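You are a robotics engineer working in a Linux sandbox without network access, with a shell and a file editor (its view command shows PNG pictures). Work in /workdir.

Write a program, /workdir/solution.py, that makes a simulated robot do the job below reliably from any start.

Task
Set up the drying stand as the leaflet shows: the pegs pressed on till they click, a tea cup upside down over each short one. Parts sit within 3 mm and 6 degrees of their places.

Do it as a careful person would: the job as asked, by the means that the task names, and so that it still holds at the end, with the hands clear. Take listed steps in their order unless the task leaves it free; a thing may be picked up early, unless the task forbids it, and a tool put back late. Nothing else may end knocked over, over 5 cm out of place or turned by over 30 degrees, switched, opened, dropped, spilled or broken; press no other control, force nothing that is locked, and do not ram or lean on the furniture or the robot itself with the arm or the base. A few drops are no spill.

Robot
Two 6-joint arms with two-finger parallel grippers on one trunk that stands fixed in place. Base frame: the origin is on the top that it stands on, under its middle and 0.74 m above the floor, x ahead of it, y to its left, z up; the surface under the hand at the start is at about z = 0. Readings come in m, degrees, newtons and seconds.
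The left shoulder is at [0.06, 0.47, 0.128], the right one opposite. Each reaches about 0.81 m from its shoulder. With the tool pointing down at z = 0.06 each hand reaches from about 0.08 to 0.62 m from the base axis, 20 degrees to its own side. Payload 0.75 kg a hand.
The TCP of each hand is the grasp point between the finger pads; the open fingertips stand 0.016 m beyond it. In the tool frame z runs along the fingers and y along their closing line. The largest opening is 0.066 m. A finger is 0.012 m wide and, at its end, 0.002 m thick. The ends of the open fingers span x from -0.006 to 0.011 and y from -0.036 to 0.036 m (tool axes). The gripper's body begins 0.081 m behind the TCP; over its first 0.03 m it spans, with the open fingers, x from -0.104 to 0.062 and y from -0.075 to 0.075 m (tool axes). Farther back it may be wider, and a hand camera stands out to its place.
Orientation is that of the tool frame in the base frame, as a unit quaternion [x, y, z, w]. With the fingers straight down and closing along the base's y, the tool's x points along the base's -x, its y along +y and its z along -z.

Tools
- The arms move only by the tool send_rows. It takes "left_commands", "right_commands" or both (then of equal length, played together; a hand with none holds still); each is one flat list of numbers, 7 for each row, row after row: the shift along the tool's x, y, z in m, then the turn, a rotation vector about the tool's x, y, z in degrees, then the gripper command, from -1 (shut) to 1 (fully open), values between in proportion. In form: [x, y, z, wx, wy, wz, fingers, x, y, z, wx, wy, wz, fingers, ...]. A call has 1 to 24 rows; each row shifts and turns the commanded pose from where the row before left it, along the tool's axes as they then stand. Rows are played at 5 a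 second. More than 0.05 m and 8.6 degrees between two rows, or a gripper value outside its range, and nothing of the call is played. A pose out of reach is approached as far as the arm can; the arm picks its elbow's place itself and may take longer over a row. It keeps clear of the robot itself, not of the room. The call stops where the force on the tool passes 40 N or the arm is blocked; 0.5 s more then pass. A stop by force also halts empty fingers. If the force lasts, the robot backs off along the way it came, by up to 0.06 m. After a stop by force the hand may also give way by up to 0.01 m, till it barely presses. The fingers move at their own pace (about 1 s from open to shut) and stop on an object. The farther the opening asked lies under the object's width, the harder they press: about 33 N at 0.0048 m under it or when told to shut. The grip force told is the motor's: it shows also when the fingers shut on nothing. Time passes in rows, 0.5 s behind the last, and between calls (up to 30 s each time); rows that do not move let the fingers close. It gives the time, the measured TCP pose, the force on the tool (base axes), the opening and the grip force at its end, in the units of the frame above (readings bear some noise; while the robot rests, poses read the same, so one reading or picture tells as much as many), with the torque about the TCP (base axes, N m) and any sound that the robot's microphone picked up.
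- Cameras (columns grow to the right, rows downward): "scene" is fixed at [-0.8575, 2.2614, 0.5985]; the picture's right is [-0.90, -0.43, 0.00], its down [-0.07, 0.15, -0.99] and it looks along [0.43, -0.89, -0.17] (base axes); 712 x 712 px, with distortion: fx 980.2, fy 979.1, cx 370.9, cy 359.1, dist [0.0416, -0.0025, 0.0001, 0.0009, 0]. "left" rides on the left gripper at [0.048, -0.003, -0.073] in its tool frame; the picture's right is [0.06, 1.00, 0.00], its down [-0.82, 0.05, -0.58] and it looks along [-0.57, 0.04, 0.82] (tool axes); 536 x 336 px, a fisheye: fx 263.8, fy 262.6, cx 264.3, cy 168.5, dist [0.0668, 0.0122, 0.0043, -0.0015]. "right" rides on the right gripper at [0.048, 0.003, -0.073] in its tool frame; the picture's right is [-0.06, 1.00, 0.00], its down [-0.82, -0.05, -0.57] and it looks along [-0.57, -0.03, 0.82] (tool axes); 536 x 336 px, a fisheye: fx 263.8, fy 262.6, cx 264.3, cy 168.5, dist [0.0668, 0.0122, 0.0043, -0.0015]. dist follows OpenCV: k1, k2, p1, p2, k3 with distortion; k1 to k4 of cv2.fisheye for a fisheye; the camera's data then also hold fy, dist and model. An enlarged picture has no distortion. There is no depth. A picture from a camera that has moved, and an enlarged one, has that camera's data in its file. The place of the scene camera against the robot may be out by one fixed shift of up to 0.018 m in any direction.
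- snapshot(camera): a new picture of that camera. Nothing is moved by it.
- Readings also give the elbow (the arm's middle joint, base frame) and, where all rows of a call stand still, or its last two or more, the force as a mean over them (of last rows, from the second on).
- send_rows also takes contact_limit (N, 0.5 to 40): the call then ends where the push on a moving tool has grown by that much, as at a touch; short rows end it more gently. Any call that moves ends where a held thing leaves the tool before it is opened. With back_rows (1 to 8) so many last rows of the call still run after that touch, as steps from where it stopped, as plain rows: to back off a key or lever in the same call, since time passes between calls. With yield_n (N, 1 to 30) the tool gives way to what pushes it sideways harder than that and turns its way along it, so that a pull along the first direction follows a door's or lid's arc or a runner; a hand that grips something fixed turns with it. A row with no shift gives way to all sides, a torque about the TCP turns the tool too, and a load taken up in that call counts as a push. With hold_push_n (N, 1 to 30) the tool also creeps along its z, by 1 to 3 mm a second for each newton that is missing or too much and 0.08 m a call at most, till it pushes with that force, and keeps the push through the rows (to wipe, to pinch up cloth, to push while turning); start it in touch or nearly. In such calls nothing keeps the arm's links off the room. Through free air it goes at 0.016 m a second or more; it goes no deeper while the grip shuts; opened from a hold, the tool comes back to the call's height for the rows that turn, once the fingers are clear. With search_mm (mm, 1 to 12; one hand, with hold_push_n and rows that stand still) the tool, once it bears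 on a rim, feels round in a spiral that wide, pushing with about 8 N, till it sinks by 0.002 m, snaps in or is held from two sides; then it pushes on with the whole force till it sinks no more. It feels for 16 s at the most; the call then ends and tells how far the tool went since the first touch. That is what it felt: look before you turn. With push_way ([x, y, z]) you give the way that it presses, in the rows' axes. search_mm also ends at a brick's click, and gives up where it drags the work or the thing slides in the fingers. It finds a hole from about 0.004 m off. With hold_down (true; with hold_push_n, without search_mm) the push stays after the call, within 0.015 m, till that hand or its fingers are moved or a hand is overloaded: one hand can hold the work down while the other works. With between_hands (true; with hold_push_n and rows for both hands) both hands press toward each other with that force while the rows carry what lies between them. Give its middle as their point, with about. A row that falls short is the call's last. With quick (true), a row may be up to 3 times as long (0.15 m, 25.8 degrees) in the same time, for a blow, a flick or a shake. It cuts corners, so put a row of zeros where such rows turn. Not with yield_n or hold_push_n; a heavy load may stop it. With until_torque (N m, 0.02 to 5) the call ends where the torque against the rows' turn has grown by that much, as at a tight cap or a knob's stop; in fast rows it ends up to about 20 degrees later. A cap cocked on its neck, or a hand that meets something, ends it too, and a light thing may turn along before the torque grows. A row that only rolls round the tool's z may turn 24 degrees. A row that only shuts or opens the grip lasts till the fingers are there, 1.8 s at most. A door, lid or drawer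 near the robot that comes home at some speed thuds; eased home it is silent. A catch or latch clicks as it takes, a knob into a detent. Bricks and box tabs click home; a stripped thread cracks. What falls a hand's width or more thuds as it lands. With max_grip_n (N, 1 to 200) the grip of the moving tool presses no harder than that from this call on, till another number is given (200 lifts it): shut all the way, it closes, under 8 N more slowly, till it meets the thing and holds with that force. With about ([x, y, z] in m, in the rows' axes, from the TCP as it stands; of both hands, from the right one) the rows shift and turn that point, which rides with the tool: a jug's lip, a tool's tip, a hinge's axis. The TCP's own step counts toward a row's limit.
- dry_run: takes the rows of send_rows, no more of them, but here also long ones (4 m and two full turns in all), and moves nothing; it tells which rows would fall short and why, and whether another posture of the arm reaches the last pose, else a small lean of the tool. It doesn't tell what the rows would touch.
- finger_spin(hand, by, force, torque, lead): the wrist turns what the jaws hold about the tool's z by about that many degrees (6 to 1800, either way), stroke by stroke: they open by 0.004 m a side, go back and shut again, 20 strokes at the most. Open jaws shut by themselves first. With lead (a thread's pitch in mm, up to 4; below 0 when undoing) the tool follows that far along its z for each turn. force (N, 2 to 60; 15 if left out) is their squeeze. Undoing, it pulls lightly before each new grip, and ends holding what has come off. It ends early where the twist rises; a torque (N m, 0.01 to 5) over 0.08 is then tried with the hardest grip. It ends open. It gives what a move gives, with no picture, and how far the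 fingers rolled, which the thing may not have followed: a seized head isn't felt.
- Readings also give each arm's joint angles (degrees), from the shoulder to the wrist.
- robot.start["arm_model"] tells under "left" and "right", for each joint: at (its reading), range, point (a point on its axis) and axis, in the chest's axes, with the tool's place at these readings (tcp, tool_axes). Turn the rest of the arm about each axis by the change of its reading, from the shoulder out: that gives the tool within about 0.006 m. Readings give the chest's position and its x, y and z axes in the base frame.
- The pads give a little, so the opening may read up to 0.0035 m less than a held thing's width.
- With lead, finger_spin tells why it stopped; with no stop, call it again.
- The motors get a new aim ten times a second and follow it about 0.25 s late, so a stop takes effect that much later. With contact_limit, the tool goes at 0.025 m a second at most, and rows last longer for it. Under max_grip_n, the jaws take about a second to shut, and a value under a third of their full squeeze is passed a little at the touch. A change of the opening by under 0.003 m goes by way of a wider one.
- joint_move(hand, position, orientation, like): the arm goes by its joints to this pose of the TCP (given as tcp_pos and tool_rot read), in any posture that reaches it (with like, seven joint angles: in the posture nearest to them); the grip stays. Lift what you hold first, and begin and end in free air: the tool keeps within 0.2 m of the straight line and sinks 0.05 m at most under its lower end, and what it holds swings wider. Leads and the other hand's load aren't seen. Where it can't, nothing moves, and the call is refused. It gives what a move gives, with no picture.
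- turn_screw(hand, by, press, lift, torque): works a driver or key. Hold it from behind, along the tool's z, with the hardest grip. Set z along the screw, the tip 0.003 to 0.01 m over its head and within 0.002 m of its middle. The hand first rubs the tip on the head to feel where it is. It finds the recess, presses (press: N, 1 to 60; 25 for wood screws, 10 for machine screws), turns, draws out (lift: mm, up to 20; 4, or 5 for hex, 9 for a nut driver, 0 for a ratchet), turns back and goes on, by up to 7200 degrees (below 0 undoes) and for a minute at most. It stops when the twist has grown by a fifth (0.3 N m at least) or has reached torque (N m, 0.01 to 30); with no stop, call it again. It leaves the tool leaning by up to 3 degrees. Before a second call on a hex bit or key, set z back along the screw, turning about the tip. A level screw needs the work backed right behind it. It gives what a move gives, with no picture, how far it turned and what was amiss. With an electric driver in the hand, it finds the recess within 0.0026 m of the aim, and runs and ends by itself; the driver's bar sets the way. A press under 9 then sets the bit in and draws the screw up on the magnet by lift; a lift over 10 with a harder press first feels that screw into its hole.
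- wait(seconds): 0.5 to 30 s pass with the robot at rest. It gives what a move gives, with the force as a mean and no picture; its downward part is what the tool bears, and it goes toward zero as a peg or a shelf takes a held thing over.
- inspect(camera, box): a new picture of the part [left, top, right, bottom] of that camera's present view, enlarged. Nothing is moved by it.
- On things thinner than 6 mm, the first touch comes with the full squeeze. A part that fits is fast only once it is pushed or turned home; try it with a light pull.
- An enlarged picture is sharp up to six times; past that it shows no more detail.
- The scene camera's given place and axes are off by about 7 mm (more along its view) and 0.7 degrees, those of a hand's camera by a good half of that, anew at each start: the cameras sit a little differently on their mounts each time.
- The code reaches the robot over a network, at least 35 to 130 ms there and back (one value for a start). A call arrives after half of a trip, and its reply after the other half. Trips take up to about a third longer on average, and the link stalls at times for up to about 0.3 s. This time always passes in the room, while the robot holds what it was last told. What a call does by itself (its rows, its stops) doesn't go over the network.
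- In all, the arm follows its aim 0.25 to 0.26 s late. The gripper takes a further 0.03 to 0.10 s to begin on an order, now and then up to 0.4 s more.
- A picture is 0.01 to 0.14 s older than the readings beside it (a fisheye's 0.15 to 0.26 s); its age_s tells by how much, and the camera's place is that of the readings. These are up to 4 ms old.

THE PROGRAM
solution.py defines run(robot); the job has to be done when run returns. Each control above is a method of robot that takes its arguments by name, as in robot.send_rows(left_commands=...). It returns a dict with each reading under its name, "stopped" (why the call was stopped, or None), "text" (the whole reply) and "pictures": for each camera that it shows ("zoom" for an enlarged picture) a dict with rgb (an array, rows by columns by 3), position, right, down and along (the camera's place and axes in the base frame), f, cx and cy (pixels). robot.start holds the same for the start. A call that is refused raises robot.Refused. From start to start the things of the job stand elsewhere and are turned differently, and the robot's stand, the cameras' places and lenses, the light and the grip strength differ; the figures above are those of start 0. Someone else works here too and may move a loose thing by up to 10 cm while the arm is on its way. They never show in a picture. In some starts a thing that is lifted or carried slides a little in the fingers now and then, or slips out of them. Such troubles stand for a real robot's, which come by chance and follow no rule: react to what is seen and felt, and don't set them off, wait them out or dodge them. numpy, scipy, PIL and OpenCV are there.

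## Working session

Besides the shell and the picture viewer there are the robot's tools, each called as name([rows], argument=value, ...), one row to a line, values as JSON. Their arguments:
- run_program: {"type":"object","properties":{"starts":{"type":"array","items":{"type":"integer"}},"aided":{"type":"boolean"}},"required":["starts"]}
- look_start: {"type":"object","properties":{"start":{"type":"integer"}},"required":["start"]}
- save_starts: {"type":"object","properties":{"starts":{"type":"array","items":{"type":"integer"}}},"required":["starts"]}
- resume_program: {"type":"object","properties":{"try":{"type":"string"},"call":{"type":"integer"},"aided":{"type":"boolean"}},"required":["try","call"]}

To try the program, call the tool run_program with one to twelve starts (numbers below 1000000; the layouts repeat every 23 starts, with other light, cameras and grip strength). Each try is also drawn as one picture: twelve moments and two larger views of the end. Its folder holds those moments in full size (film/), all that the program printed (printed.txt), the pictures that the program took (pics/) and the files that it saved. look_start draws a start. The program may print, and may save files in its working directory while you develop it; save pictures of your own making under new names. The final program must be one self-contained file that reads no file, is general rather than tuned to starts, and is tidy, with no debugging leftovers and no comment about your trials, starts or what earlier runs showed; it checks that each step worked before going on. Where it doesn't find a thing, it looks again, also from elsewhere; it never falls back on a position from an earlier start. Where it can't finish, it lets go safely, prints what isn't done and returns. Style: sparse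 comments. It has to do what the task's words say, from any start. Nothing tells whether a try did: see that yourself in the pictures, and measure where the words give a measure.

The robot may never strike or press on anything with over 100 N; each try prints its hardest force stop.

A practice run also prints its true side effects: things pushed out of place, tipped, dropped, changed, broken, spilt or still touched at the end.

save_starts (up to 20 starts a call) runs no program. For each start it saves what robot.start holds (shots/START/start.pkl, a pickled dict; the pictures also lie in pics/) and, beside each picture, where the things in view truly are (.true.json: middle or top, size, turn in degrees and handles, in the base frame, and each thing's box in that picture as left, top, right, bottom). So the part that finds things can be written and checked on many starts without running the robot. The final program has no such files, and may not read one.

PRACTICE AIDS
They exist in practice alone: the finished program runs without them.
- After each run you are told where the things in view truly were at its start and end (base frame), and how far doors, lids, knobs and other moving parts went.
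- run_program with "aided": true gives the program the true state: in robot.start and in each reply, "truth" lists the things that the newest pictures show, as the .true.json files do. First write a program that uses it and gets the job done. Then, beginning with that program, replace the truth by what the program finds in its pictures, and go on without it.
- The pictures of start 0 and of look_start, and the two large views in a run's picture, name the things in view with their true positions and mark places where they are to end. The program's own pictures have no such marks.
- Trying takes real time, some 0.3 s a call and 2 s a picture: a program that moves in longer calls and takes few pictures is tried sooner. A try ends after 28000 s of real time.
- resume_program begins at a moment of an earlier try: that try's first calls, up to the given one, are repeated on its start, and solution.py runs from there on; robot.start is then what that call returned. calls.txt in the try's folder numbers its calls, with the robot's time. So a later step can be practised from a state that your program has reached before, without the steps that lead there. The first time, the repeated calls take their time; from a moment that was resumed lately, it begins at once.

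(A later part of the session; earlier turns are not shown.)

```bash
cd /workdir && ls && wc -l src/*.py dev/*.py && cat build.py && cat src/50_arm.py
```

```text
build.py
dev
fake.py
load.py
montage.py
pics
plot.py
runs
shots
solution.py
src
start0
t1.py
t10.py
t11.py
t12.py
t13.py
t14.py
t15.py
t16.py
t17.py
t18.py
t19.py
t2.py
t20.py
t21.py
t22.py
t23.py
t24.py
t25.py
t26.py
t27.py
t28.py
t29.py
t3.py
t30.py
t4.py
t5.py
t6.py
t7.py
t8.py
t9.py
tmp
  128 src/10_geometry.py
  225 src/20_view.py
   38 src/25_hand.py
  103 src/30_slab.py
  117 src/40_calibration.py
  115 src/45_parts.py
   35 src/46_boxes.py
   78 src/47_finding.py
   80 src/48_room.py
  195 src/50_arm.py
  107 src/60_plan.py
  171 src/70_job.py
   43 dev/base.py
   41 dev/cam.py
   21 dev/e1.py
   26 dev/e2.py
   35 dev/e3.py
   31 dev/e4.py
   26 dev/kin.py
   24 dev/log.py
   15 dev/skip.py
   77 dev/slab0.py
 1731 total
import glob,sys
parts=[open(f).read() for f in sorted(glob.glob('/workdir/src/*.py'))]
parts+=[open(f).read() for f in sys.argv[1:]]
open('/workdir/solution.py','w').write(''.join(parts).rstrip()+'\n')
# ------------------------------------------------------------------- the arms

JOINT_LOW = np.array([-170, -90, -78, -80, 12, -165]) * DEG
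JOINT_HIGH = np.array([170, 66, 72, 80, 120, 165]) * DEG
JOINT_SPARE = 4 * DEG
SHOULDER_STIFFNESS = 265.0
USEFUL_REACH = 0.585
FINE_JOINTS = [0, 3, 4, 5]


class Stopped(Exception):
    """A move that should have been free ended against something."""


def eased(count):
    return (1 - np.cos(np.linspace(0, np.pi, count + 1)[1:])) / 2


def sag_and_play(q):
    """How far each joint's aim must lie from the joint to bear gravity, and how much more to overcome friction."""
    tool, points, axes = chain(np.zeros(3), q)
    masses = ((0.6, points[2], 2), (0.6, points[3], 3), (0.9, tool((0, 0, -0.11)), 6))
    load = sum(mass * ((at - points)[:, 0] * axes[:, 1] - (at - points)[:, 1] * axes[:, 0]) * (np.arange(6) < joints)
               for mass, at, joints in masses)
    sag = np.array([0, -0.1, -0.35, 0, 0, 0]) - load * (0, 1.48, 0, 6.6, 3.5, 0)
    return sag * DEG, np.array([0.14, 0.47 + 0.83 * load[1], 0.47, 0.12, 0.22, 0.17]) * DEG


class Arm:
    """Moves one arm to true poses, allowing for its geometry's errors and its joints' friction."""

    def __init__(self, robot, hand):
        self.robot, self.hand = robot, hand
        start = robot.start
        self.shoulder = np.add(start["chest position"], start["arm_model"][hand]["point"][1])
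        self.heard = []
        self.read(start)
        self.kinematics = Kinematics(self.shoulder, self.reading.inv() * camera_reading(start["pictures"][hand]))
        self.aim, self.synced = self.q, False
        self.way, self.trim = np.zeros((2, 6))
        self.gap = FULL_OPENING

    def read(self, reply):
        self.reply = reply
        self.reading = Pose(reply[self.hand + "_tcp_pos"], Rotation.from_quat(reply[self.hand + "_tool_rot"]).as_matrix())
        self.opening = reply[self.hand + "_grip_width"]
        self.q = joints_for(self.shoulder, self.reading)
        self.heard.append(str(reply.get("heard")))

    @property
    def tool(self):
        return self.kinematics.tool(self.q)

    def slack(self, tool):
        """How far within reach a pose lies, in m; negative where the arm can't take it."""
        q = self.kinematics.joints(tool)
        room = min((q - JOINT_LOW).min(), (JOINT_HIGH - q).min()) * 0.2
        return min(USEFUL_REACH - stretch(self.shoulder, tool), room)

    def joints(self, tool):
        return np.clip(self.kinematics.joints(tool), JOINT_LOW - JOINT_SPARE, JOINT_HIGH + JOINT_SPARE)

    def sync(self):
        """Rows are relative, so the commanded pose has to be made known at the start and after a stop."""
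        aim = self.q + sag_and_play(self.q)[0]
        pose = chain(self.shoulder, aim)[0]
        try:
            self.read(self.robot.joint_move(hand=self.hand, position=pose.p.tolist(), like=self.reply[self.hand + "_joint angles"],
                                            orientation=Rotation.from_matrix(pose.R).as_quat().tolist()))
        except self.robot.Refused:
            return
        self.aim, self.synced = aim, True
        self.way, self.trim = np.zeros((2, 6))

    def _rows(self, a, b):
        step = chain(self.shoulder, a)[0].inv() * chain(self.shoulder, b)[0]
        turn = rotvec(step.R) / DEG
        if norm(step.p) < 0.049 and norm(turn) < 8.5 and np.abs(b - a).max() < 20 * DEG:
            return [[*step.p, *turn]]
        return self._rows(a, (a + b) / 2) + self._rows((a + b) / 2, b)

    def send(self, aims, still=0):
        """Plays commanded joint angles as rows; raises Stopped if the arm is."""
        rows = [row for a, b in zip([self.aim, *aims], aims) for row in self._rows(a, b)] + [[0] * 6] * still
        rows = [row + [2 * self.gap / FULL_OPENING - 1] for row in rows]
        for i in range(0, len(rows), 24):
            self.read(self.robot.send_rows(**{self.hand + "_commands": np.ravel(rows[i:i + 24]).tolist()}))
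            if self.reply["stopped"]:
                self.aim, self.synced, self.way = self.q, False, np.zeros(6)
                raise Stopped(self.reply["stopped"])
        self.aim = [self.aim, *aims][-1]

    def fingers(self, gap):
        self.gap = gap
        self.send([], 1)

    def follow(self, path, still=0):
        q, aim, aims, run = self.q, self.aim, [], np.zeros(6)
        for goal in path:
            moving = np.abs(goal - q) > 0.05 * DEG
            way = np.where(moving, np.sign(goal - q), self.way)
            run = run * (way == self.way) + np.abs(goal - q) * moving
            self.way, q = way, np.where(moving, goal, q)
            sag, play = sag_and_play(goal)
            aim = np.where(moving, goal + sag + self.trim + way * play, aim)
            aims.append(aim)
        self.send(aims, still)
        self.trim = np.clip(self.trim + 0.4 * (q - self.q) * (run > 0.6 * DEG), -0.8 * DEG, 0.8 * DEG)

    def nudge(self, change):
        """Turns joints by small angles, taking up the play of those that turn round."""
        way = np.where(np.abs(change) > 0.025 * DEG, np.sign(change), 0)
        taken_up = (way - self.way) * sag_and_play(self.q)[1] * 0.8
        aim = self.aim + (change + taken_up) * (way != 0)
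        self.way = np.where(way != 0, way, self.way)
        self.send([(self.aim + aim) / 2, aim])

    def relax(self):
        self.way = np.zeros(6)
        self.send([self.q + sag_and_play(self.q)[0] + self.trim])

    def jacobian(self, point):
        _, points, axes = chain(self.shoulder, self.q + self.kinematics.zeros)
        return np.c_[np.cross(axes, self.kinematics.base.inv()(point) - points), axes].T

    def steering(self, held, goal, drop):
        """Joint changes for a held frame to sink by drop through the shoulder and then stand right over the goal."""
        now = self.tool * held
        jac, change = self.jacobian(now.p), np.zeros(6)
        change[1] = -drop / jac[2, 1]
        error = goal.minus(now) - jac @ change
        weights = np.array([1 / (0.1 * MM), 1 / (0.1 * MM), 0, 1 / DEG, 1 / DEG, 3 / DEG])
        a = jac[:, FINE_JOINTS] * weights[:, None]
        damping = np.diag(np.square(np.array([0.5, 4, 0.5, 1]) / DEG))
        change[FINE_JOINTS] = np.linalg.solve(a.T @ a + damping, a.T @ (error * weights))
        return change, error

    def align(self, held, goal, tolerance):
        """Steers by the waist and the wrist, so that the shoulder alone can let the held frame down onto the goal."""
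        for _ in range(7):
            change, error = self.steering(held, goal, max((self.tool * held).p[2] - goal.p[2], 0))
            print("  align", np.round(error * ([1e3] * 3 + [1 / DEG] * 3), 1))
            if norm(error[:2]) < tolerance and abs(error[5]) < tolerance / 0.035:
                return True
            change[1] = 0
            self.nudge(change * (np.abs(change) > 0.15 * np.abs(change).max()))
        return norm(error[:2]) < 2 * tolerance

    def lower(self, held, goal, force, steer=False, until=None):
        """Lets the held frame down to the goal's height, pressing with that force at most; returns the height left."""
        sag, play = sag_and_play(self.q)
        free_lag = (sag + play + self.trim)[1]
        if self.way[1] > 0:
            free_lag = np.clip(self.aim[1] - self.q[1], free_lag - 0.3 * DEG, free_lag + 0.3 * DEG)
        self.heard = []
        for _ in range(12):
            point = (self.tool * held).p
            left, lever = point[2] - goal.p[2], -self.jacobian(point)[2, 1]
            per_newton = lever**2 / SHOULDER_STIFFNESS
            pressing = (self.aim[1] - self.q[1] - free_lag) * lever / per_newton if self.way[1] > 0 else 0
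            print("  lower", np.round((self.tool * held).minus(goal) * ([1e3] * 3 + [1 / DEG] * 3), 1), "%.1f N" % pressing, self.heard[-1:])
            if left < 0.7 * MM or pressing > force - 1 or any(until in sound for sound in self.heard if until):
                break
            drop = min(max(left, MM), max(min(force - pressing, 7) * per_newton, MM))
            change = self.steering(held, goal, drop * (pressing < 4))[0] * steer
            change[1] = drop / lever
            self.nudge(change)
        return (self.tool * held).p[2] - goal.p[2]

    def line(self, start, goal, step=0.03):
        """Joint angles along a straight line of the tool."""
        d = goal.minus(start)
        count = 1 + int(np.pi / 2 * max(norm(d[:3]) / step, norm(d[3:]) / (7 * DEG)))
        return [self.joints(start.plus(d * t)) for t in eased(count)]

    def straight(self, goal, step=0.02, still=0):
        self.follow(self.line(self.tool, goal, step), still)

    def swing(self, start, goal):
        """Joint angles along a straight line of the joints."""
        a, b = self.joints(start), self.joints(goal)
        poses = [chain(self.shoulder, a + (b - a) * t)[0] for t in np.linspace(0, 1, 7)]
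        steps = np.array([p.minus(o) for p, o in zip(poses, poses[1:])]).reshape(6, 2, 3)
        rate = (np.linalg.norm(steps, axis=2) / (0.04, 7.5 * DEG)).max() * 6
        t = np.cumsum([0.3, 0.65] + [1] * int(rate) + [0.65, 0.35, 0.15])
        return [a + (b - a) * s for s in t / t[-1]]

    def at_height(self, tool, z):
        """That pose at another height, drawn in toward the shoulder if it must be."""
        wrist = tool.p - tool.R[:, 2] * WRIST_TO_TCP - self.shoulder + UP * (z - tool.p[2])
        most = np.sqrt(max((USEFUL_REACH + 0.005) ** 2 - wrist[2] ** 2, 0.01))
        inward = wrist[:2] * min(0, most / norm(wrist[:2]) - 1)
        return tool.moved(*inward, z - tool.p[2])
```

```bash
cd /workdir && cat src/60_plan.py src/70_job.py dev/skip.py dev/log.py
```

```text
# ------------------------------------------------------------------- planning

# A grip: its height on the part, the hand's heading against the part's length, the width held, and a handicap.
Grip = namedtuple("Grip", "height turn width handicap")
GRIPS = {
    PEG: [Grip(0.032, 0, 0.018, 0)],
    TALL_PEG: [Grip(0.06, 0, 0.017, 0)],
    CUP: [Grip(0.038, 0, 0.047, 0)],
    HOOP: [Grip(0.045, 90 * DEG, 0.051, 0), Grip(0.069, 0, 0.005, 2)],
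    HOLDER: [Grip(0.055, 0, 0.056, 0)],
    DIVIDER: [Grip(0.075, 0, 0.003, 0), Grip(0.08, 90 * DEG, 0.036, 0)],
}
LEANS = np.array([-28, -15, 0, 12, 24, 35, 45, 55]) * DEG
PINCH = np.array([3, 0, 8]) * MM
STAND_OFF = 0.065
HOVER = 0.035
NO_WAY = 100.0
Move = namedtuple("Move", "cost arm grip lean source target")


def gap_for(grip):
    return min(grip.width + 0.022, FULL_OPENING)


def grasp_pose(part, grip, lean):
    axes = part.R @ tool_axes(grip.turn, lean)
    return Pose(part(UP * grip.height) - axes @ PINCH, axes)


def backed_off(tool, distance=STAND_OFF):
    return tool.moved(*(tool.R[:, 2] * -distance))


def room_for(arm, tools, gap, boxes, load=()):
    """The least distance of the fingers, the gripper, the arm's links and a load from the boxes and the table."""
    hand = np.vstack([finger_points(gap), BODY_POINTS, *load])
    thick = np.r_[np.where(hand[:, 2] < -0.06, 0.004, 0), np.full(6, 0.04)]
    least = np.inf
    for tool in tools:
        elbow, wrist = chain(arm.shoulder, arm.kinematics.joints(tool) + arm.kinematics.zeros)[1][2:4]
        points = np.vstack([tool(hand), np.linspace(wrist, elbow, 6)])
        near = boxes[clearance(boxes, tool.p[None] * (1, 1, 0), each=True)[:, 0] < 0.45]
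        near = near[near[:, 6] + near[:, 7] * near[:, 3] > points[:, 2].min() - 0.04]
        free = np.minimum(clearance(near, points), points[:, 2] + 0.002) if len(near) else points[:, 2]
        least = min(least, (free - thick).min())
    return least


def frames_in_sight(arm, tool, slab):
    """Roughly the share of the slab's frames that the hand's camera sees past the fingers."""
    q = (tool * arm.kinematics.mount).inv()(slab(RIMS))
    across, down = np.arctan2(q[:, :2], q[:, 2:]).T / DEG
    return np.mean((np.abs(across) < np.where(down < -8, 52, 10)) & (np.abs(down) < 33))


def turns_of(kind, pose):
    """The poses in which the part looks the same."""
    if pose.tilt > 45 * DEG and not kind.period:
        level = np.arctan2(-pose.R[2, 1], -pose.R[2, 0])
        return [pose * standing(0, 0, level + a) for a in (0, np.pi)]
    return [pose * standing(0, 0, a) for a in np.arange(0, 2 * np.pi - 1e-6, kind.period or 15 * DEG)]


def stance(arm, kind, pose, grip, lean, boxes, slab=None):
    """The cost of taking a part there with that grip, or of setting it on the slab, and the part's pose that goes with it."""
    rated = []
    for part in turns_of(kind, pose):
        tool = grasp_pose(part, grip, lean)
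        above = [tool.moved(z=HOVER), backed_off(tool)]
        slack = min(arm.slack(t) for t in (tool, *above))
        if slack > 0 and tool.R[2, 2] < -0.4:
            cost = 2 * (1 - min(slack, 0.03) / 0.03) ** 2 + (arm.kinematics.joints(tool)[3] / (50 * DEG)) ** 2
            if slab is not None:
                cost += 1.5 * (1 - min(frames_in_sight(arm, above[0], slab), 0.4) / 0.4) ** 2
            rated.append((cost, part, [tool, backed_off(tool, STAND_OFF / 2), above[1]]))
    best = (NO_WAY, pose)
    for cost, part, tools in sorted(rated, key=lambda r: r[0]):
        if cost >= best[0]:
            break
        room = room_for(arm, tools[:1], gap_for(grip), boxes)
        if room > 0.003 and lean:
            room = min(room, room_for(arm, tools[1:], gap_for(grip), boxes))
        cost += 6 * (1 - min(room, 0.016) / 0.016) ** 2
        if room > 0.003 and cost < best[0]:
            best = (cost, part)
    return best


def stances(arms, kind, pose, boxes, slab=None):
    return {(arm, grip, lean): stance(arm, kind, pose, grip, lean, boxes, slab)
            for arm in arms for grip in GRIPS[kind] for lean in LEANS}


def best_move(sources, targets):
    """The cheapest way to carry a part, given the stances at both ends."""
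    return min((Move(source[0] + targets[key][0] + key[1].handicap + (key[2] / (32 * DEG)) ** 2, *key, source[1], targets[key][1])
                for key, source in sources.items()), key=lambda move: move.cost)


def places_for(kind):
    """Where the parts of a kind go in the slab's frame, in an order that keeps the hand clear of those before."""
    spots = {PEG: STUDS, CUP: STUDS, HOOP: HOOP_FRAMES[::-1], TALL_PEG: [TALL_STUD]}.get(kind, [HOLDER_FRAME])
    if kind is DIVIDER:
        return [standing(*HOLDER_FRAME, 90 * DEG, SLAB_TOP + 0.003)]
    return [standing(*spot, z=SLAB_TOP) for spot in spots]


# -------------------------------------------------------------------- the job

# Where the hands look from: x, y, z, heading, lean, roll.
LOOKS = {
    "right": [(0.34, -0.42, 0.16, 80, 30, 0), (0.46, -0.35, 0.27, 60, 30, -15), (0.37, -0.2, 0.19, 140, -20, 15),
              (0.4, -0.18, 0.18, 160, 30, 0), (0.33, -0.01, 0.26, 90, 30, 0), (0.23, 0.01, 0.16, 10, 30, 15),
              (0.25, -0.13, 0.17, -20, 30, 15), (0.29, -0.07, 0.19, -50, -20, -15), (0.24, -0.12, 0.19, -70, -20, 0),
              (0.3, -0.32, 0.26, -60, 30, 0), (0.41, -0.28, 0.24, -90, -10, 0), (0.28, -0.46, 0.3, -100, -20, 0),
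              (0.31, -0.55, 0.28, 0, -20, 0), (0.46, -0.51, 0.28, 90, -20, 0)],
    "left": [(0.31, 0.24, 0.26, 30, -10, 0), (0.27, 0.11, 0.26, 30, -20, 0), (0.22, 0.09, 0.23, 0, 30, 0),
             (0.19, 0.01, 0.23, -10, -10, -15), (0.38, 0.12, 0.24, -70, 30, 15), (0.41, 0.08, 0.25, -80, 30, -15),
             (0.37, 0.11, 0.24, -160, 30, 15), (0.33, 0.09, 0.22, 170, -20, -15), (0.21, 0.38, 0.28, -110, -20, 0),
             (0.49, 0.42, 0.25, -90, 0, 0)]}
PARK = {"left": Pose((0.3, 0.45, 0.28), tool_axes(0)), "right": Pose((0.3, -0.48, 0.26), tool_axes(0))}
ORDER = (PEG, CUP, HOOP, HOLDER, DIVIDER, TALL_PEG)
# How far above its seat a part is clear of what receives it, and where it has to be in line with it.
CLEAR = {PEG: 0.012, TALL_PEG: 0.012, CUP: 0.048, HOOP: 0.008, HOLDER: 0.008, DIVIDER: 0.067}
ENTRY = {**CLEAR, CUP: 0.0, DIVIDER: 0.063}


def show(d):
    return np.round(d * ([1e3] * 3 + [1 / DEG] * 3), 1)


class Job:
    def __init__(self, robot):
        self.robot = robot
        self.arms = [Arm(robot, hand) for hand in HANDS]
        self.things, self.room, self.slab, self.gains = [], None, None, {}

    def obstacles(self, but=None):
        return np.vstack([self.room, slab_boxes(self.slab), *(boxes_of(t.kind, t.pose) for t in self.things if t is not but)])

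    def view(self, arm, picture):
        return HandView(picture, self.gains[arm.hand], arm.hand, arm.kinematics, arm.kinematics.joints_of(picture), arm.opening)

    def look(self, arm):
        return self.view(arm, self.robot.snapshot(camera=arm.hand)["pictures"][arm.hand])

    def travel(self, arm, goal, carried=None, held=None):
        """Goes over everything on the table to a pose."""
        if not arm.synced:
            arm.sync()
        start, boxes = arm.tool, self.obstacles(carried)
        load = [held(carried.kind.points)] if carried else []
        gap = round(max(arm.opening, arm.gap) + 0.002, 3)

        def room(path):
            return room_for(arm, [arm.kinematics.tool(q) for q in path], gap, boxes, load)
        wanted = min(0.015, room([arm.q, arm.joints(goal)]) - 0.002)
        best = (-np.inf, None)
        for z in max(start.p[2], goal.p[2]) + np.arange(0, 0.26, 0.02):
            up, down = arm.at_height(start, z), arm.at_height(goal, z)
            rise = arm.line(start, up) if z > start.p[2] + 0.003 else []
            sink = arm.line(down, goal) if z > goal.p[2] + 0.001 else []
            swing = arm.swing(up, down)
            score = min(room(swing[1:-1]) - (0.02 if len(swing) > 6 else wanted), room(rise[::2] + sink[::2]) - wanted)
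            if score > best[0] + 0.001:
                best = (score, rise + swing + sink, z)
            if score >= 0:
                break
        arm.follow(best[1], still=2)
        print(" travel", arm.hand, "z %.2f score %.3f" % (best[2], best[0]), show(arm.tool.minus(goal)), arm.reply["time_s"])

    def use(self, arm):
        for other in self.arms:
            if other is not arm and norm(other.tool.p - PARK[other.hand].p) > 0.03:
                self.travel(other, PARK[other.hand])

    def plan(self, kind):
        loose = [t for t in self.things if t.kind is kind and t.place is None]
        places = places_for(kind)[kind.count - len(loose):]
        sources = [stances(self.arms, kind, t.pose, self.obstacles(t)) for t in loose]
        targets = [stances(self.arms, kind, self.slab * p, self.obstacles(loose[0] if len(loose) == 1 else None), self.slab) for p in places]
        moves = [[best_move(s, t) for t in targets] for s in sources]
        order = min(permutations(range(len(loose))), key=lambda o: sum(moves[i][j].cost * (1 if j else 1.5) for j, i in enumerate(o)))
        return loose[order[0]], places[0], moves[order[0]][0]

    def in_front(self, view, thing):
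        """The picture without the things that may hide this one."""
        far = norm(thing.pose.p[:2] - view.pose.p[:2])
        return view.without([t for t in self.things if t is not thing and norm(t.pose.p[:2] - view.pose.p[:2]) < far - 0.005])

    def pick(self, thing, move):
        arm, grip, kind = move.arm, move.grip, thing.kind
        arm.gap = gap_for(grip)
        self.travel(arm, backed_off(grasp_pose(move.source, grip, move.lean)))
        view = self.look(arm)
        part, _, tally = fit_part([self.in_front(view, thing)], kind.pieces, kind.material, move.source, ON_TABLE)
        if not kind.period:
            part = Pose(part.p, move.source.R)
        print(" refit", show(part.minus(move.source)), tally)
        record("pick", thing, part, view)
        tool = grasp_pose(part, grip, move.lean)
        arm.straight(tool.moved(z=MM))
        print(" down", show(arm.tool.minus(tool)))
        arm.align(Pose(), tool, 1.3 * MM)
        if arm.tool.p[2] > tool.p[2] + 2.5 * MM:
            arm.lower(Pose(), tool.moved(z=MM), 5)
        arm.fingers(0)
        print(" grip", arm.opening, arm.reply[arm.hand + "_gripper_force"], show(arm.tool.minus(tool)))
        held = arm.tool.inv() * part
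        held = held.moved(y=-held(UP * grip.height)[1])
        arm.straight(arm.tool.moved(z=0.03))
        return held

    def measure(self, arm, thing, grip, held):
        view = self.look(arm)
        kind, middle = thing.kind, Pose(UP * grip.height)
        axes = np.kron(np.eye(2), view.tool.R)
        prior = view.tool * held * middle
        pieces = [piece - middle.p for piece in kind.pieces]
        fits = [fit_part([view], pieces, kind.material, prior, axes @ spread(*sigmas) @ axes.T, reaches) for sigmas, reaches in (
            ((0.5 * MM, 0.2 * MM, 0.15 * MM, 0.3 * DEG, 0.5 * DEG, 0.5 * DEG), (2.5 * MM, 1.2 * MM)),
            ((3 * MM, 0.4 * MM, 3 * MM, DEG, 6 * DEG, 3 * DEG), (7 * MM, 4 * MM, 2 * MM, 1.2 * MM)))]
        for pose, _, tally in fits:
            print(" inhand", show(axes.T @ pose.minus(prior)), "foot", show((pose * middle.inv()).minus(view.tool * held))[:3], tally, arm.opening)
        pose = fits[int(fits[1][2][0, 0] > 1.15 * fits[0][2][0, 0] + 3)][0] * middle.inv()
        record("held", thing, pose, view)
        thing.pose = pose
        return view.tool.inv() * pose

    def put(self, thing, move, held):
        arm, kind, target = move.arm, thing.kind, move.target
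        if kind is DIVIDER:
            holder = next(t.pose for t in self.things if t.kind is HOLDER)
            target = min(turns_of(kind, holder * standing(0, 0, 90 * DEG, 0.003)), key=lambda p: norm(p.minus(target)))
        self.travel(arm, (target * held.inv()).moved(z=CLEAR[kind] + 0.028), thing, held)
        for attempt in range(3):
            held = self.measure(arm, thing, move.grip, held)
            if not kind.period:
                target = standing(*target.p[:2], (arm.tool * held).yaw, target.p[2])
            entry = target.moved(z=ENTRY[kind])
            arm.straight(entry.moved(z=0.012) * held.inv(), 0.012)
            arm.lower(held, entry.moved(z=0.0035), 6, steer=kind is CUP)
            arm.align(held, entry, 0.4 * MM)
            if kind is CUP:
                break
            left = arm.lower(held, entry.moved(z=-0.006), 5)
            if left < 0.003:
                break
            print(" MISSED", show((arm.tool * held).minus(entry)))
            arm.straight(target.moved(z=CLEAR[kind] + 0.028) * held.inv(), still=2)
        if kind is DIVIDER:
            arm.straight(target.moved(z=0.008) * held.inv(), 0.01)
        if kind in (PEG, TALL_PEG):
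            arm.lower(held, target.moved(z=-0.004), 26, steer=True, until="snap")
        else:
            arm.lower(held, target.moved(z=-0.002), 4, steer=kind is not CUP)
        print(" seated", show((arm.tool * held).minus(target)), set(arm.heard))
        arm.relax()
        arm.fingers(gap_for(move.grip))
        thing.pose = target
        arm.straight(backed_off(arm.tool), still=2)
        view = self.look(arm)
        part, _, tally = fit_part([self.in_front(view, thing)], kind.seated, kind.material, target,
                                  spread(0.003, 0.003, 0.1 * MM, 0.1 * DEG, 0.1 * DEG, 0.1), (3 * MM, 2 * MM, MM))
        record("placed", thing, part, view)
        print(" placed", show(part.minus(target)), tally)
        thing.pose = part

    def work(self):
        for kind in ORDER:
            for _ in range(kind.count):
                thing, place, move = self.plan(kind)
                print(kind.name, move.arm.hand, "cost %.1f lean %.0f turn %.0f" % (move.cost, move.lean / DEG, move.grip.turn / DEG), np.round(thing.pose.p, 3))
                self.use(move.arm)
                held = self.pick(thing, move)
                self.put(thing, move, held)
                thing.place = place
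        self.use(None)


import os, pickle
_rec=[]
def record(name,thing,pose,view):
    with open('rec.pkl','ab') as f: pickle.dump((name,thing.kind.name,(pose.p,pose.R),view.hand,view.q,view.opening),f)
def run(robot):
    st=int(os.getcwd().split('start')[-1])
    job=Job(robot); c=pickle.load(open(f'/workdir/tmp/cal{st}.pkl','rb')); job.slab=Pose(*c['slab'])
    job.gains=pickle.load(open(f'/workdir/tmp/gains{st}.pkl','rb'))
    for a in job.arms: a.kinematics.set(c[a.hand]); a.sync()
    KN={k.name:k for k in KINDS}
    job.things=[Thing(KN[n],standing(*p[:2],Pose(p,R).yaw,KN[n].foot)) for n,p,R in pickle.load(open(f'/workdir/tmp/found{st}.pkl','rb'))]
    job.room=pickle.load(open(f'/workdir/tmp/room{st}.pkl','rb'))
    job.work()


import pickle as _pickle, time as _time
class Recorder:
    def __init__(s, robot):
        s._r=robot; s.start=robot.start; s.Refused=robot.Refused; s._f=open('log.pkl','wb'); s._put('start',{},robot.start)
    def _put(s,name,kw,reply):
        _pickle.dump((name,kw,reply),s._f); s._f.flush()
    def __getattr__(s,name):
        def call(**kw):
            try: r=getattr(s._r,name)(**kw)
            except s.Refused as e:
                s._put(name,kw,str(e)); print('REFUSED',name,e); raise
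            s._put(name,kw,r); return r
        return call
_run=run
def run(robot):
    import sys, contextlib, traceback
    t=_time.time()
    with open('trace.txt','w',buffering=1) as f, contextlib.redirect_stdout(f):
        try: _run(Recorder(robot))
        except BaseException: traceback.print_exc(file=f); raise
    print(''.join(l for l in open('trace.txt') if not l.startswith(' '))[-700:].strip())
    print('real %.0f s, cpu %.0f s'%(_time.time()-t,_time.process_time()))
```

```bash
cd /workdir && cat src/10_geometry.py src/20_view.py src/25_hand.py
```

```text
import copy
from collections import namedtuple
from functools import lru_cache
from itertools import permutations

import cv2
import numpy as np
from scipy.spatial.transform import Rotation

MM = 0.001
DEG = np.pi / 180
UP = np.array([0.0, 0.0, 1.0])
HANDS = ("left", "right")


def rot(vector):
    return cv2.Rodrigues(np.asarray(vector, float))[0]


def rotvec(matrix):
    return Rotation.from_matrix(matrix).as_rotvec()


def rot_x(a):
    c, s = np.cos(a), np.sin(a)
    return np.array([[1, 0, 0], [0, c, -s], [0, s, c]])


def rot_y(a):
    c, s = np.cos(a), np.sin(a)
    return np.array([[c, 0, s], [0, 1, 0], [-s, 0, c]])


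def rot_z(a):
    c, s = np.cos(a), np.sin(a)
    return np.array([[c, -s, 0], [s, c, 0], [0, 0, 1]])


def wrap(angle, period=2 * np.pi):
    return (angle + period / 2) % period - period / 2


def norm(v):
    return float(np.linalg.norm(v))


class Pose:
    def __init__(self, p=(0, 0, 0), R=None):
        self.p = np.array(p, float)
        self.R = np.eye(3) if R is None else R

    def __mul__(self, other):
        return Pose(self.p + self.R @ other.p, self.R @ other.R)

    def __call__(self, points):
        return np.asarray(points) @ self.R.T + self.p

    def inv(self):
        return Pose(-self.R.T @ self.p, self.R.T)

    def moved(self, x=0.0, y=0.0, z=0.0):
        return Pose(self.p + (x, y, z), self.R)

    def plus(self, d):
        return Pose(self.p + d[:3], rot(d[3:]) @ self.R)

    def minus(self, other):
        return np.r_[self.p - other.p, rotvec(self.R @ other.R.T)]

    @property
    def yaw(self):
        return np.arctan2(self.R[1, 0], self.R[0, 0])

    @property
    def tilt(self):
        return np.arccos(np.clip(self.R[2, 2], -1, 1))


def standing(x, y, yaw=0.0, z=0.0):
    return Pose((x, y, z), rot_z(yaw))


def tool_axes(heading, lean=0.0, roll=0.0):
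    """Fingers down, the camera looking toward heading, the tips leaning that way."""
    return rot_z(heading) @ rot_y(-lean) @ rot_x(roll) @ np.diag([-1.0, 1.0, -1.0])


# ---------------------------------------------------------------- kinematics

UPPER_ARM = np.array([0.05955, 0.0, 0.3])
FOREARM = 0.3
WRIST_TO_TCP = 0.1997
LINK_TO_TOOL = np.array([[0, 0, 1.0], [0, 1, 0], [-1, 0, 0]])
FULL_REACH = norm(UPPER_ARM) + FOREARM


def chain(shoulder, q):
    """The tool's pose, and a point on and the direction of each joint's axis."""
    waist = rot_z(q[0])
    upper = waist @ rot_y(q[1])
    fore = upper @ rot_y(q[2])
    elbow = shoulder + upper @ UPPER_ARM
    wrist = elbow + fore[:, 0] * FOREARM
    hand = fore @ rot_x(q[3]) @ rot_y(q[4])
    tool = Pose(wrist + hand[:, 0] * WRIST_TO_TCP, hand @ rot_x(q[5]) @ LINK_TO_TOOL)
    points = np.array([shoulder, shoulder, elbow, wrist, wrist, wrist])
    axes = np.array([UP, upper[:, 1], upper[:, 1], fore[:, 0], hand[:, 1], hand[:, 0]])
    return tool, points, axes


def stretch(shoulder, tool):
    return norm(tool.p - tool.R[:, 2] * WRIST_TO_TCP - shoulder)


def joints_for(shoulder, tool):
    link = tool.R @ LINK_TO_TOOL.T
    w = tool.p - link[:, 0] * WRIST_TO_TCP - shoulder
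    a, r = norm(UPPER_ARM), np.hypot(w[0], w[1])
    d = min(norm(w), FULL_REACH - 1e-5)
    rise = np.arctan2(w[2], r) + np.arccos(np.clip((a * a + d * d - FOREARM**2) / (2 * a * d), -1, 1))
    q0 = np.arctan2(w[1], w[0])
    q1 = np.arctan2(UPPER_ARM[2], UPPER_ARM[0]) - rise
    q2 = -np.arctan2(w[2] - a * np.sin(rise), r - a * np.cos(rise)) - q1
    m = (rot_z(q0) @ rot_y(q1 + q2)).T @ link
    return np.array([q0, q1, q2, np.arctan2(m[1, 0], -m[2, 0]),
                     np.arccos(np.clip(m[0, 0], -1, 1)), np.arctan2(m[0, 1], m[0, 2])])


# ------------------------------------------------------------------ pictures

WOOD = np.array([130.0, 110.0, 80.0])


def white_balance(pictures):
    """Channel gains that give the table top its usual colour."""
    f = np.vstack([p["rgb"][::2, ::2].reshape(-1, 3) for p in pictures]).astype("f4")
    r, g, b = f.T
    wood = f[(r > 1.3 * b) & (r > 45) & (g < r) & (g > 1.1 * b) & (r < 1.5 * g)]
    if len(wood) < 200:
        return np.ones(3)
    return WOOD / (np.median(wood / wood[:, 1:2], 0) * np.median(wood[:, 1]))


def camera_reading(picture):
    axes = np.array([picture["right"], picture["down"], picture["along"]], float).T
    return Pose(picture["position"], Rotation.from_matrix(axes).as_matrix())


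def sample(image, uv):
    uv = uv.astype("f4")
    flat = uv.ndim == 2
    out = cv2.remap(image, uv[None] if flat else uv, None, cv2.INTER_LINEAR, borderMode=cv2.BORDER_REPLICATE)
    return out[0] if flat else out


def ramp(x, zero, one):
    return np.clip((x - zero) / (one - zero), 0, 1)


class View:
    """A white-balanced picture with its lens and the camera's pose."""

    def __init__(self, picture, gain, pose):
        self.rgb = (picture["rgb"] * gain).astype("f4")
        self.size = np.array(self.rgb.shape[1::-1])
        self.focal = np.array([picture["f"], picture.get("fy", picture["f"])])
        self.centre = np.array([picture["cx"], picture["cy"]])
        self.fisheye = picture.get("model") == "fisheye"
        self.k = np.array(picture["dist"], float) if self.fisheye else None
        self.pose = pose
        self.hidden = np.zeros(self.rgb.shape[:2], np.uint8)
        self._maps = {}

    def _bend(self, t):
        s, k = t * t, self.k
        return 1 + s * (k[0] + s * (k[1] + s * (k[2] + s * k[3])))

    def lens(self, q):
        if self.fisheye:
            r = np.hypot(q[..., 0], q[..., 1]) + 1e-12
            t = np.minimum(np.arctan2(r, q[..., 2]), 1.6)
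            return q[..., :2] * (t * self._bend(t) / r)[..., None] * self.focal + self.centre
        return q[..., :2] / np.maximum(q[..., 2:], 1e-3) * self.focal + self.centre

    def project(self, points):
        return self.lens((points - self.pose.p) @ self.pose.R)

    def rays(self, uv):
        m = (np.asarray(uv, float) - self.centre) / self.focal
        t = r = np.linalg.norm(m, axis=-1, keepdims=True) + 1e-12
        if not self.fisheye:
            return np.concatenate([m, np.ones_like(r)], -1) @ self.pose.R.T
        for _ in range(12):
            t = r / self._bend(t)
        return np.concatenate([m / r * np.sin(t), np.cos(t)], -1) @ self.pose.R.T

    def on_level(self, uv, z):
        d = self.rays(uv)
        return self.pose.p + d * ((z - self.pose.p[2]) / np.minimum(d[..., 2:], -1e-6))

    def inside(self, uv, margin=2):
        return ((uv > margin) & (uv < self.size - 1 - margin)).all(-1)

    def visible(self, uv, margin=2):
        return self.inside(uv, margin) & (sample(self.hidden, uv) == 0)

    def paint(self, pieces, pose, grow=0, onto=None):
        """Mask of convex pieces standing at pose."""
        mask = np.zeros_like(self.hidden)
        to_camera = self.pose.inv() * pose
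        for piece in pieces:
            q = to_camera(piece)
            if q[:, 2].max() < 0.01:
                continue
            ring = q[hull_of(q)[0]]
            steps = np.linspace(0, 1, 7 if len(ring) < 24 else 2)[:-1, None]
            line = ring[:, None] + (np.roll(ring, -1, 0) - ring)[:, None] * steps
            uv = np.clip(self.lens(line.reshape(-1, 3)), -20000, 20000)
            cv2.fillPoly(mask, [np.round(uv * 8).astype(np.int32)], 1, shift=3)
        if grow:
            mask = cv2.dilate(mask, np.ones((2 * grow + 1, 2 * grow + 1), np.uint8))
        return mask if onto is None else mask | onto

    def without(self, things):
        """The same picture with those things masked."""
        view = copy.copy(self)
        for thing in things:
            if self.inside(self.project(thing.pose.p), -150):
                view.hidden = self.paint(thing.kind.cover, thing.pose, 2, view.hidden)
        return view

    def colour(self, name):
        """How much each pixel looks like that material, from 0 to 1."""
        if name not in self._maps:
            f = cv2.GaussianBlur(self.rgb, (0, 0), 0.7) + 3
            red, blue = np.log(f[..., 0] / f[..., 1]), np.log(f[..., 2] / f[..., 1])
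            self._maps[name] = f.mean(2) if name == "gray" else MATERIALS[name](
                cold=blue - red, green=-red - 0.6 * blue - 0.025, blue=blue, light=f[..., 1])
        return self._maps[name]


MATERIALS = {
    "green": lambda cold, green, blue, light: (
        ramp(green, 0.05, 0.13) * ramp(green, 0.5, 0.4) * ramp(blue, -0.03, -0.09) * ramp(light, 25, 38)),
    "teal": lambda cold, green, blue, light: ramp(green, 0.2, 0.45) * ramp(blue, 0.2, 0.1) * ramp(light, 18, 28),
    "glossy teal": lambda cold, green, blue, light: ramp(green, 0.07, 0.22) * ramp(blue, 0.12, 0.04) * ramp(light, 18, 28),
    "orange": lambda cold, green, blue, light: ramp(cold, -0.75, -1.05) * ramp(light, 12, 20),
    "white": lambda cold, green, blue, light: (
        ramp(cold, -0.3, -0.15) * ramp(green, 0.13, 0.07) * ramp(light, 40, 55)
        * np.maximum(ramp(cold, 0.14, 0.08), ramp(light, 100, 125))),
    "pale": lambda cold, green, blue, light: (
        ramp(cold, -0.42, -0.24) * ramp(green, 0.13, 0.07) * ramp(light, 30, 45)
        * np.maximum(ramp(cold, 0.16, 0.1), ramp(light, 100, 125))),
    "stone": lambda cold, green, blue, light: (
        ramp(cold, -0.12, 0.05) * ramp(green, 0.25, 0.15) * ramp(light, 24, 34) * ramp(light, 125, 105)),
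    "wood": lambda cold, green, blue, light: (
        ramp(cold, -0.2, -0.32) * ramp(green, 0.13, 0.07) * ramp(cold, -1.0, -0.8) * ramp(light, 25, 35)),
    "other": lambda **pixels: 1 - MATERIALS["wood"](**pixels),
}


def hull_of(q, toward=None):
    """Indices of the outline of camera-frame points, and all of them on a plane that faces the camera."""
    z = q.mean(0) if toward is None else toward
    z = z / norm(z)
    x = np.array([z[2], 0, -z[0]]) / (np.hypot(z[0], z[2]) + 1e-9)
    y = np.array([z[1] * x[2], z[2] * x[0] - z[0] * x[2], -z[1] * x[0]])
    flat = np.stack([q @ x, q @ y], -1) / np.maximum(q @ z, 1e-3)[:, None]
    return cv2.convexHull(flat.astype("f4"), returnPoints=False)[:, 0], flat


def outline(pieces, to_camera, count):
    """Points on the silhouette of a union of convex pieces, with their tangents."""
    toward = to_camera(np.vstack(pieces).mean(0))
    rings = []
    for piece in pieces:
        index, flat = hull_of(to_camera(piece), toward)
        a = flat[index]
        edge = np.roll(a, -1, 0) - a
        rings.append((piece[index], a, edge, np.linalg.norm(edge, axis=1) + 1e-12))
    whole = np.vstack([ring[1] for ring in rings]).astype("f4")
    step = cv2.arcLength(cv2.convexHull(whole), True) / count
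    points, tangents = [], []
    for i, (corner, a, edge, length) in enumerate(rings):
        ends = np.cumsum(length)
        s = np.arange(step / 2, ends[-1], step)
        k = np.searchsorted(ends, s)
        t = (1 - (ends[k] - s) / length[k])[:, None]
        out = edge[k][:, ::-1] * (1, -1) / length[k, None]
        probe = a[k] + edge[k] * t + out * step * 0.05
        free = np.ones(len(s), bool)
        for j, (_, b, other, _) in enumerate(rings):
            if j != i:
                d = probe[:, None] - b
                free &= (other[:, 0] * d[..., 1] - other[:, 1] * d[..., 0]).min(1) < 0
        along = (np.roll(corner, -1, 0) - corner)[k]
        points.append((corner[k] + along * t)[free])
        tangents.append((along / np.linalg.norm(along, axis=1, keepdims=True))[free])
    return np.vstack(points), np.vstack(tangents)


def edge_frames(view, to_camera, points, tangents):
    """Pixels of edge points, with the edge's direction and its outward normal there."""
    uv = view.lens(to_camera(points))
    t = view.lens(to_camera(points + tangents * 1e-4)) - uv
    t /= np.linalg.norm(t, axis=1, keepdims=True) + 1e-12
    return uv, t, t[:, ::-1] * (1, -1)


def profiles(image, uv, t, n, offsets):
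    line = uv[:, None] + n[:, None] * offsets[..., None]
    return sum(sample(image, line + t[:, None] * k) for k in (-1, 0, 1)) / 3


def best_peak(score, offsets):
    i = np.clip(score.argmax(1), 1, score.shape[1] - 2)
    rows = np.arange(len(score))
    a, b, c = score[rows, i - 1], score[rows, i], score[rows, i + 1]
    fine = np.clip(0.5 * (a - c) / np.minimum(a - 2 * b + c, -1e-6), -1, 1)
    return offsets[i] + fine * (offsets[1] - offsets[0]), np.where((b >= a) & (b >= c), b, 0)


def rim_marks(view, to_camera, points, normals, reach):
    """Where thin white rims show in a picture: model points, pixels and normals."""
    offsets = np.arange(-reach, reach + 0.01, 0.5)[None]
    gray = view.colour("gray")
    uv, t, n = edge_frames(view, to_camera, points, np.cross(UP, normals))
    width = np.abs(((view.lens(to_camera(points + normals * 0.003)) - uv) * n).sum(1))
    width = np.maximum(width, 2.5)[:, None]
    top = sum(profiles(gray, uv, t, n, offsets + width * k) for k in (-0.2, 0, 0.2)) / 3
    a, b = (profiles(gray, uv, t, n, offsets + width * k) for k in (-0.9, 0.9))
    shift, height = best_peak(top - (a + b) / 2, offsets[0])
    at = uv + n * shift[:, None]
    sides = np.maximum(sample(gray, at + n * width), sample(gray, at - n * width))
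    good = (height > 14) & (sample(gray, at) > sides + 8) & view.visible(at, 4) & (sample(view.colour("white"), at) > 0.5)
    return points[good], at[good], n[good]


def solve_pose(residuals, pose, prior, prior_info, rounds=4):
    """Robust Gauss-Newton on a pose; residuals come in standard deviations."""
    for _ in range(rounds):
        r = residuals(pose)
        jac = np.array([residuals(pose.plus(d)) - r for d in np.eye(6) * 1e-6]).T / 1e-6
        w = 1 / (1 + (r / 1.5) ** 2)
        info = jac.T @ (jac * w[:, None])
        pose = pose.plus(-np.linalg.solve(info + prior_info, jac.T @ (w * r) + prior_info @ pose.minus(prior)))
    return pose, info, residuals(pose)


def spread(*sigmas):
    return np.diag(1 / np.square(np.array(sigmas, float)))


# ------------------------------------------------------------------ the hand

FULL_OPENING = 0.066
# Cross-sections of a finger: z, x from, x to, y from and y to beyond half the opening, in mm.
FINGER = [(15, -2.5, 9, 0, 2.5), (-42, -19, 21, 4, 34)]
FINGER_ROOT = [(-41, -19, 21, 4, 42), (-48, -22, 28.5, 4, 42), (-62, -26, 30, 5, 42), (-81, -30, 22, 6, 42)]


def section_corners(sections, opening, side):
    return np.array([(x * MM, side * (opening / 2 + y * MM), z * MM)
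                     for z, x0, x1, y0, y1 in sections for x in (x0, x1) for y in (y0, y1)])


def finger_pieces(opening):
    return [section_corners(s, opening, side) for s in (FINGER, FINGER_ROOT) for side in (1, -1)]


@lru_cache(maxsize=16)
def finger_points(opening):
    """Points over both fingers' surfaces, closer together toward the tips."""
    tip, base = np.array(FINGER, float)
    sections = [tip + (base - tip) * t for t in (0, 0.1, 0.2, 0.33, 0.47, 0.62, 0.8)] + FINGER_ROOT
    points = [(x * MM, opening / 2 + y * MM, z * MM) for z, x0, x1, y0, y1 in sections
              for x in (x0, (x0 + x1) / 2, x1) for y in (y0, (y0 + y1) / 2, y1)]
    return np.vstack([points, np.multiply(points, (1, -1, 1))])


def lattice(*axes):
    return np.stack(np.meshgrid(*axes, indexing="ij"), -1).reshape(-1, len(axes))


BODY_POINTS = np.vstack([
    lattice(np.linspace(-0.104, 0.062, 9), np.linspace(-0.075, 0.075, 8), [-0.081]),
    lattice(np.linspace(-0.104, 0.062, 5), [-0.08, -0.03, 0.03, 0.08], [-0.11, -0.14]),
    lattice([0.04, 0.065], [-0.022, 0, 0.022], [-0.062]),
    lattice([-0.045, 0.045], [-0.04, 0.04], [-0.18, -0.22])])
```

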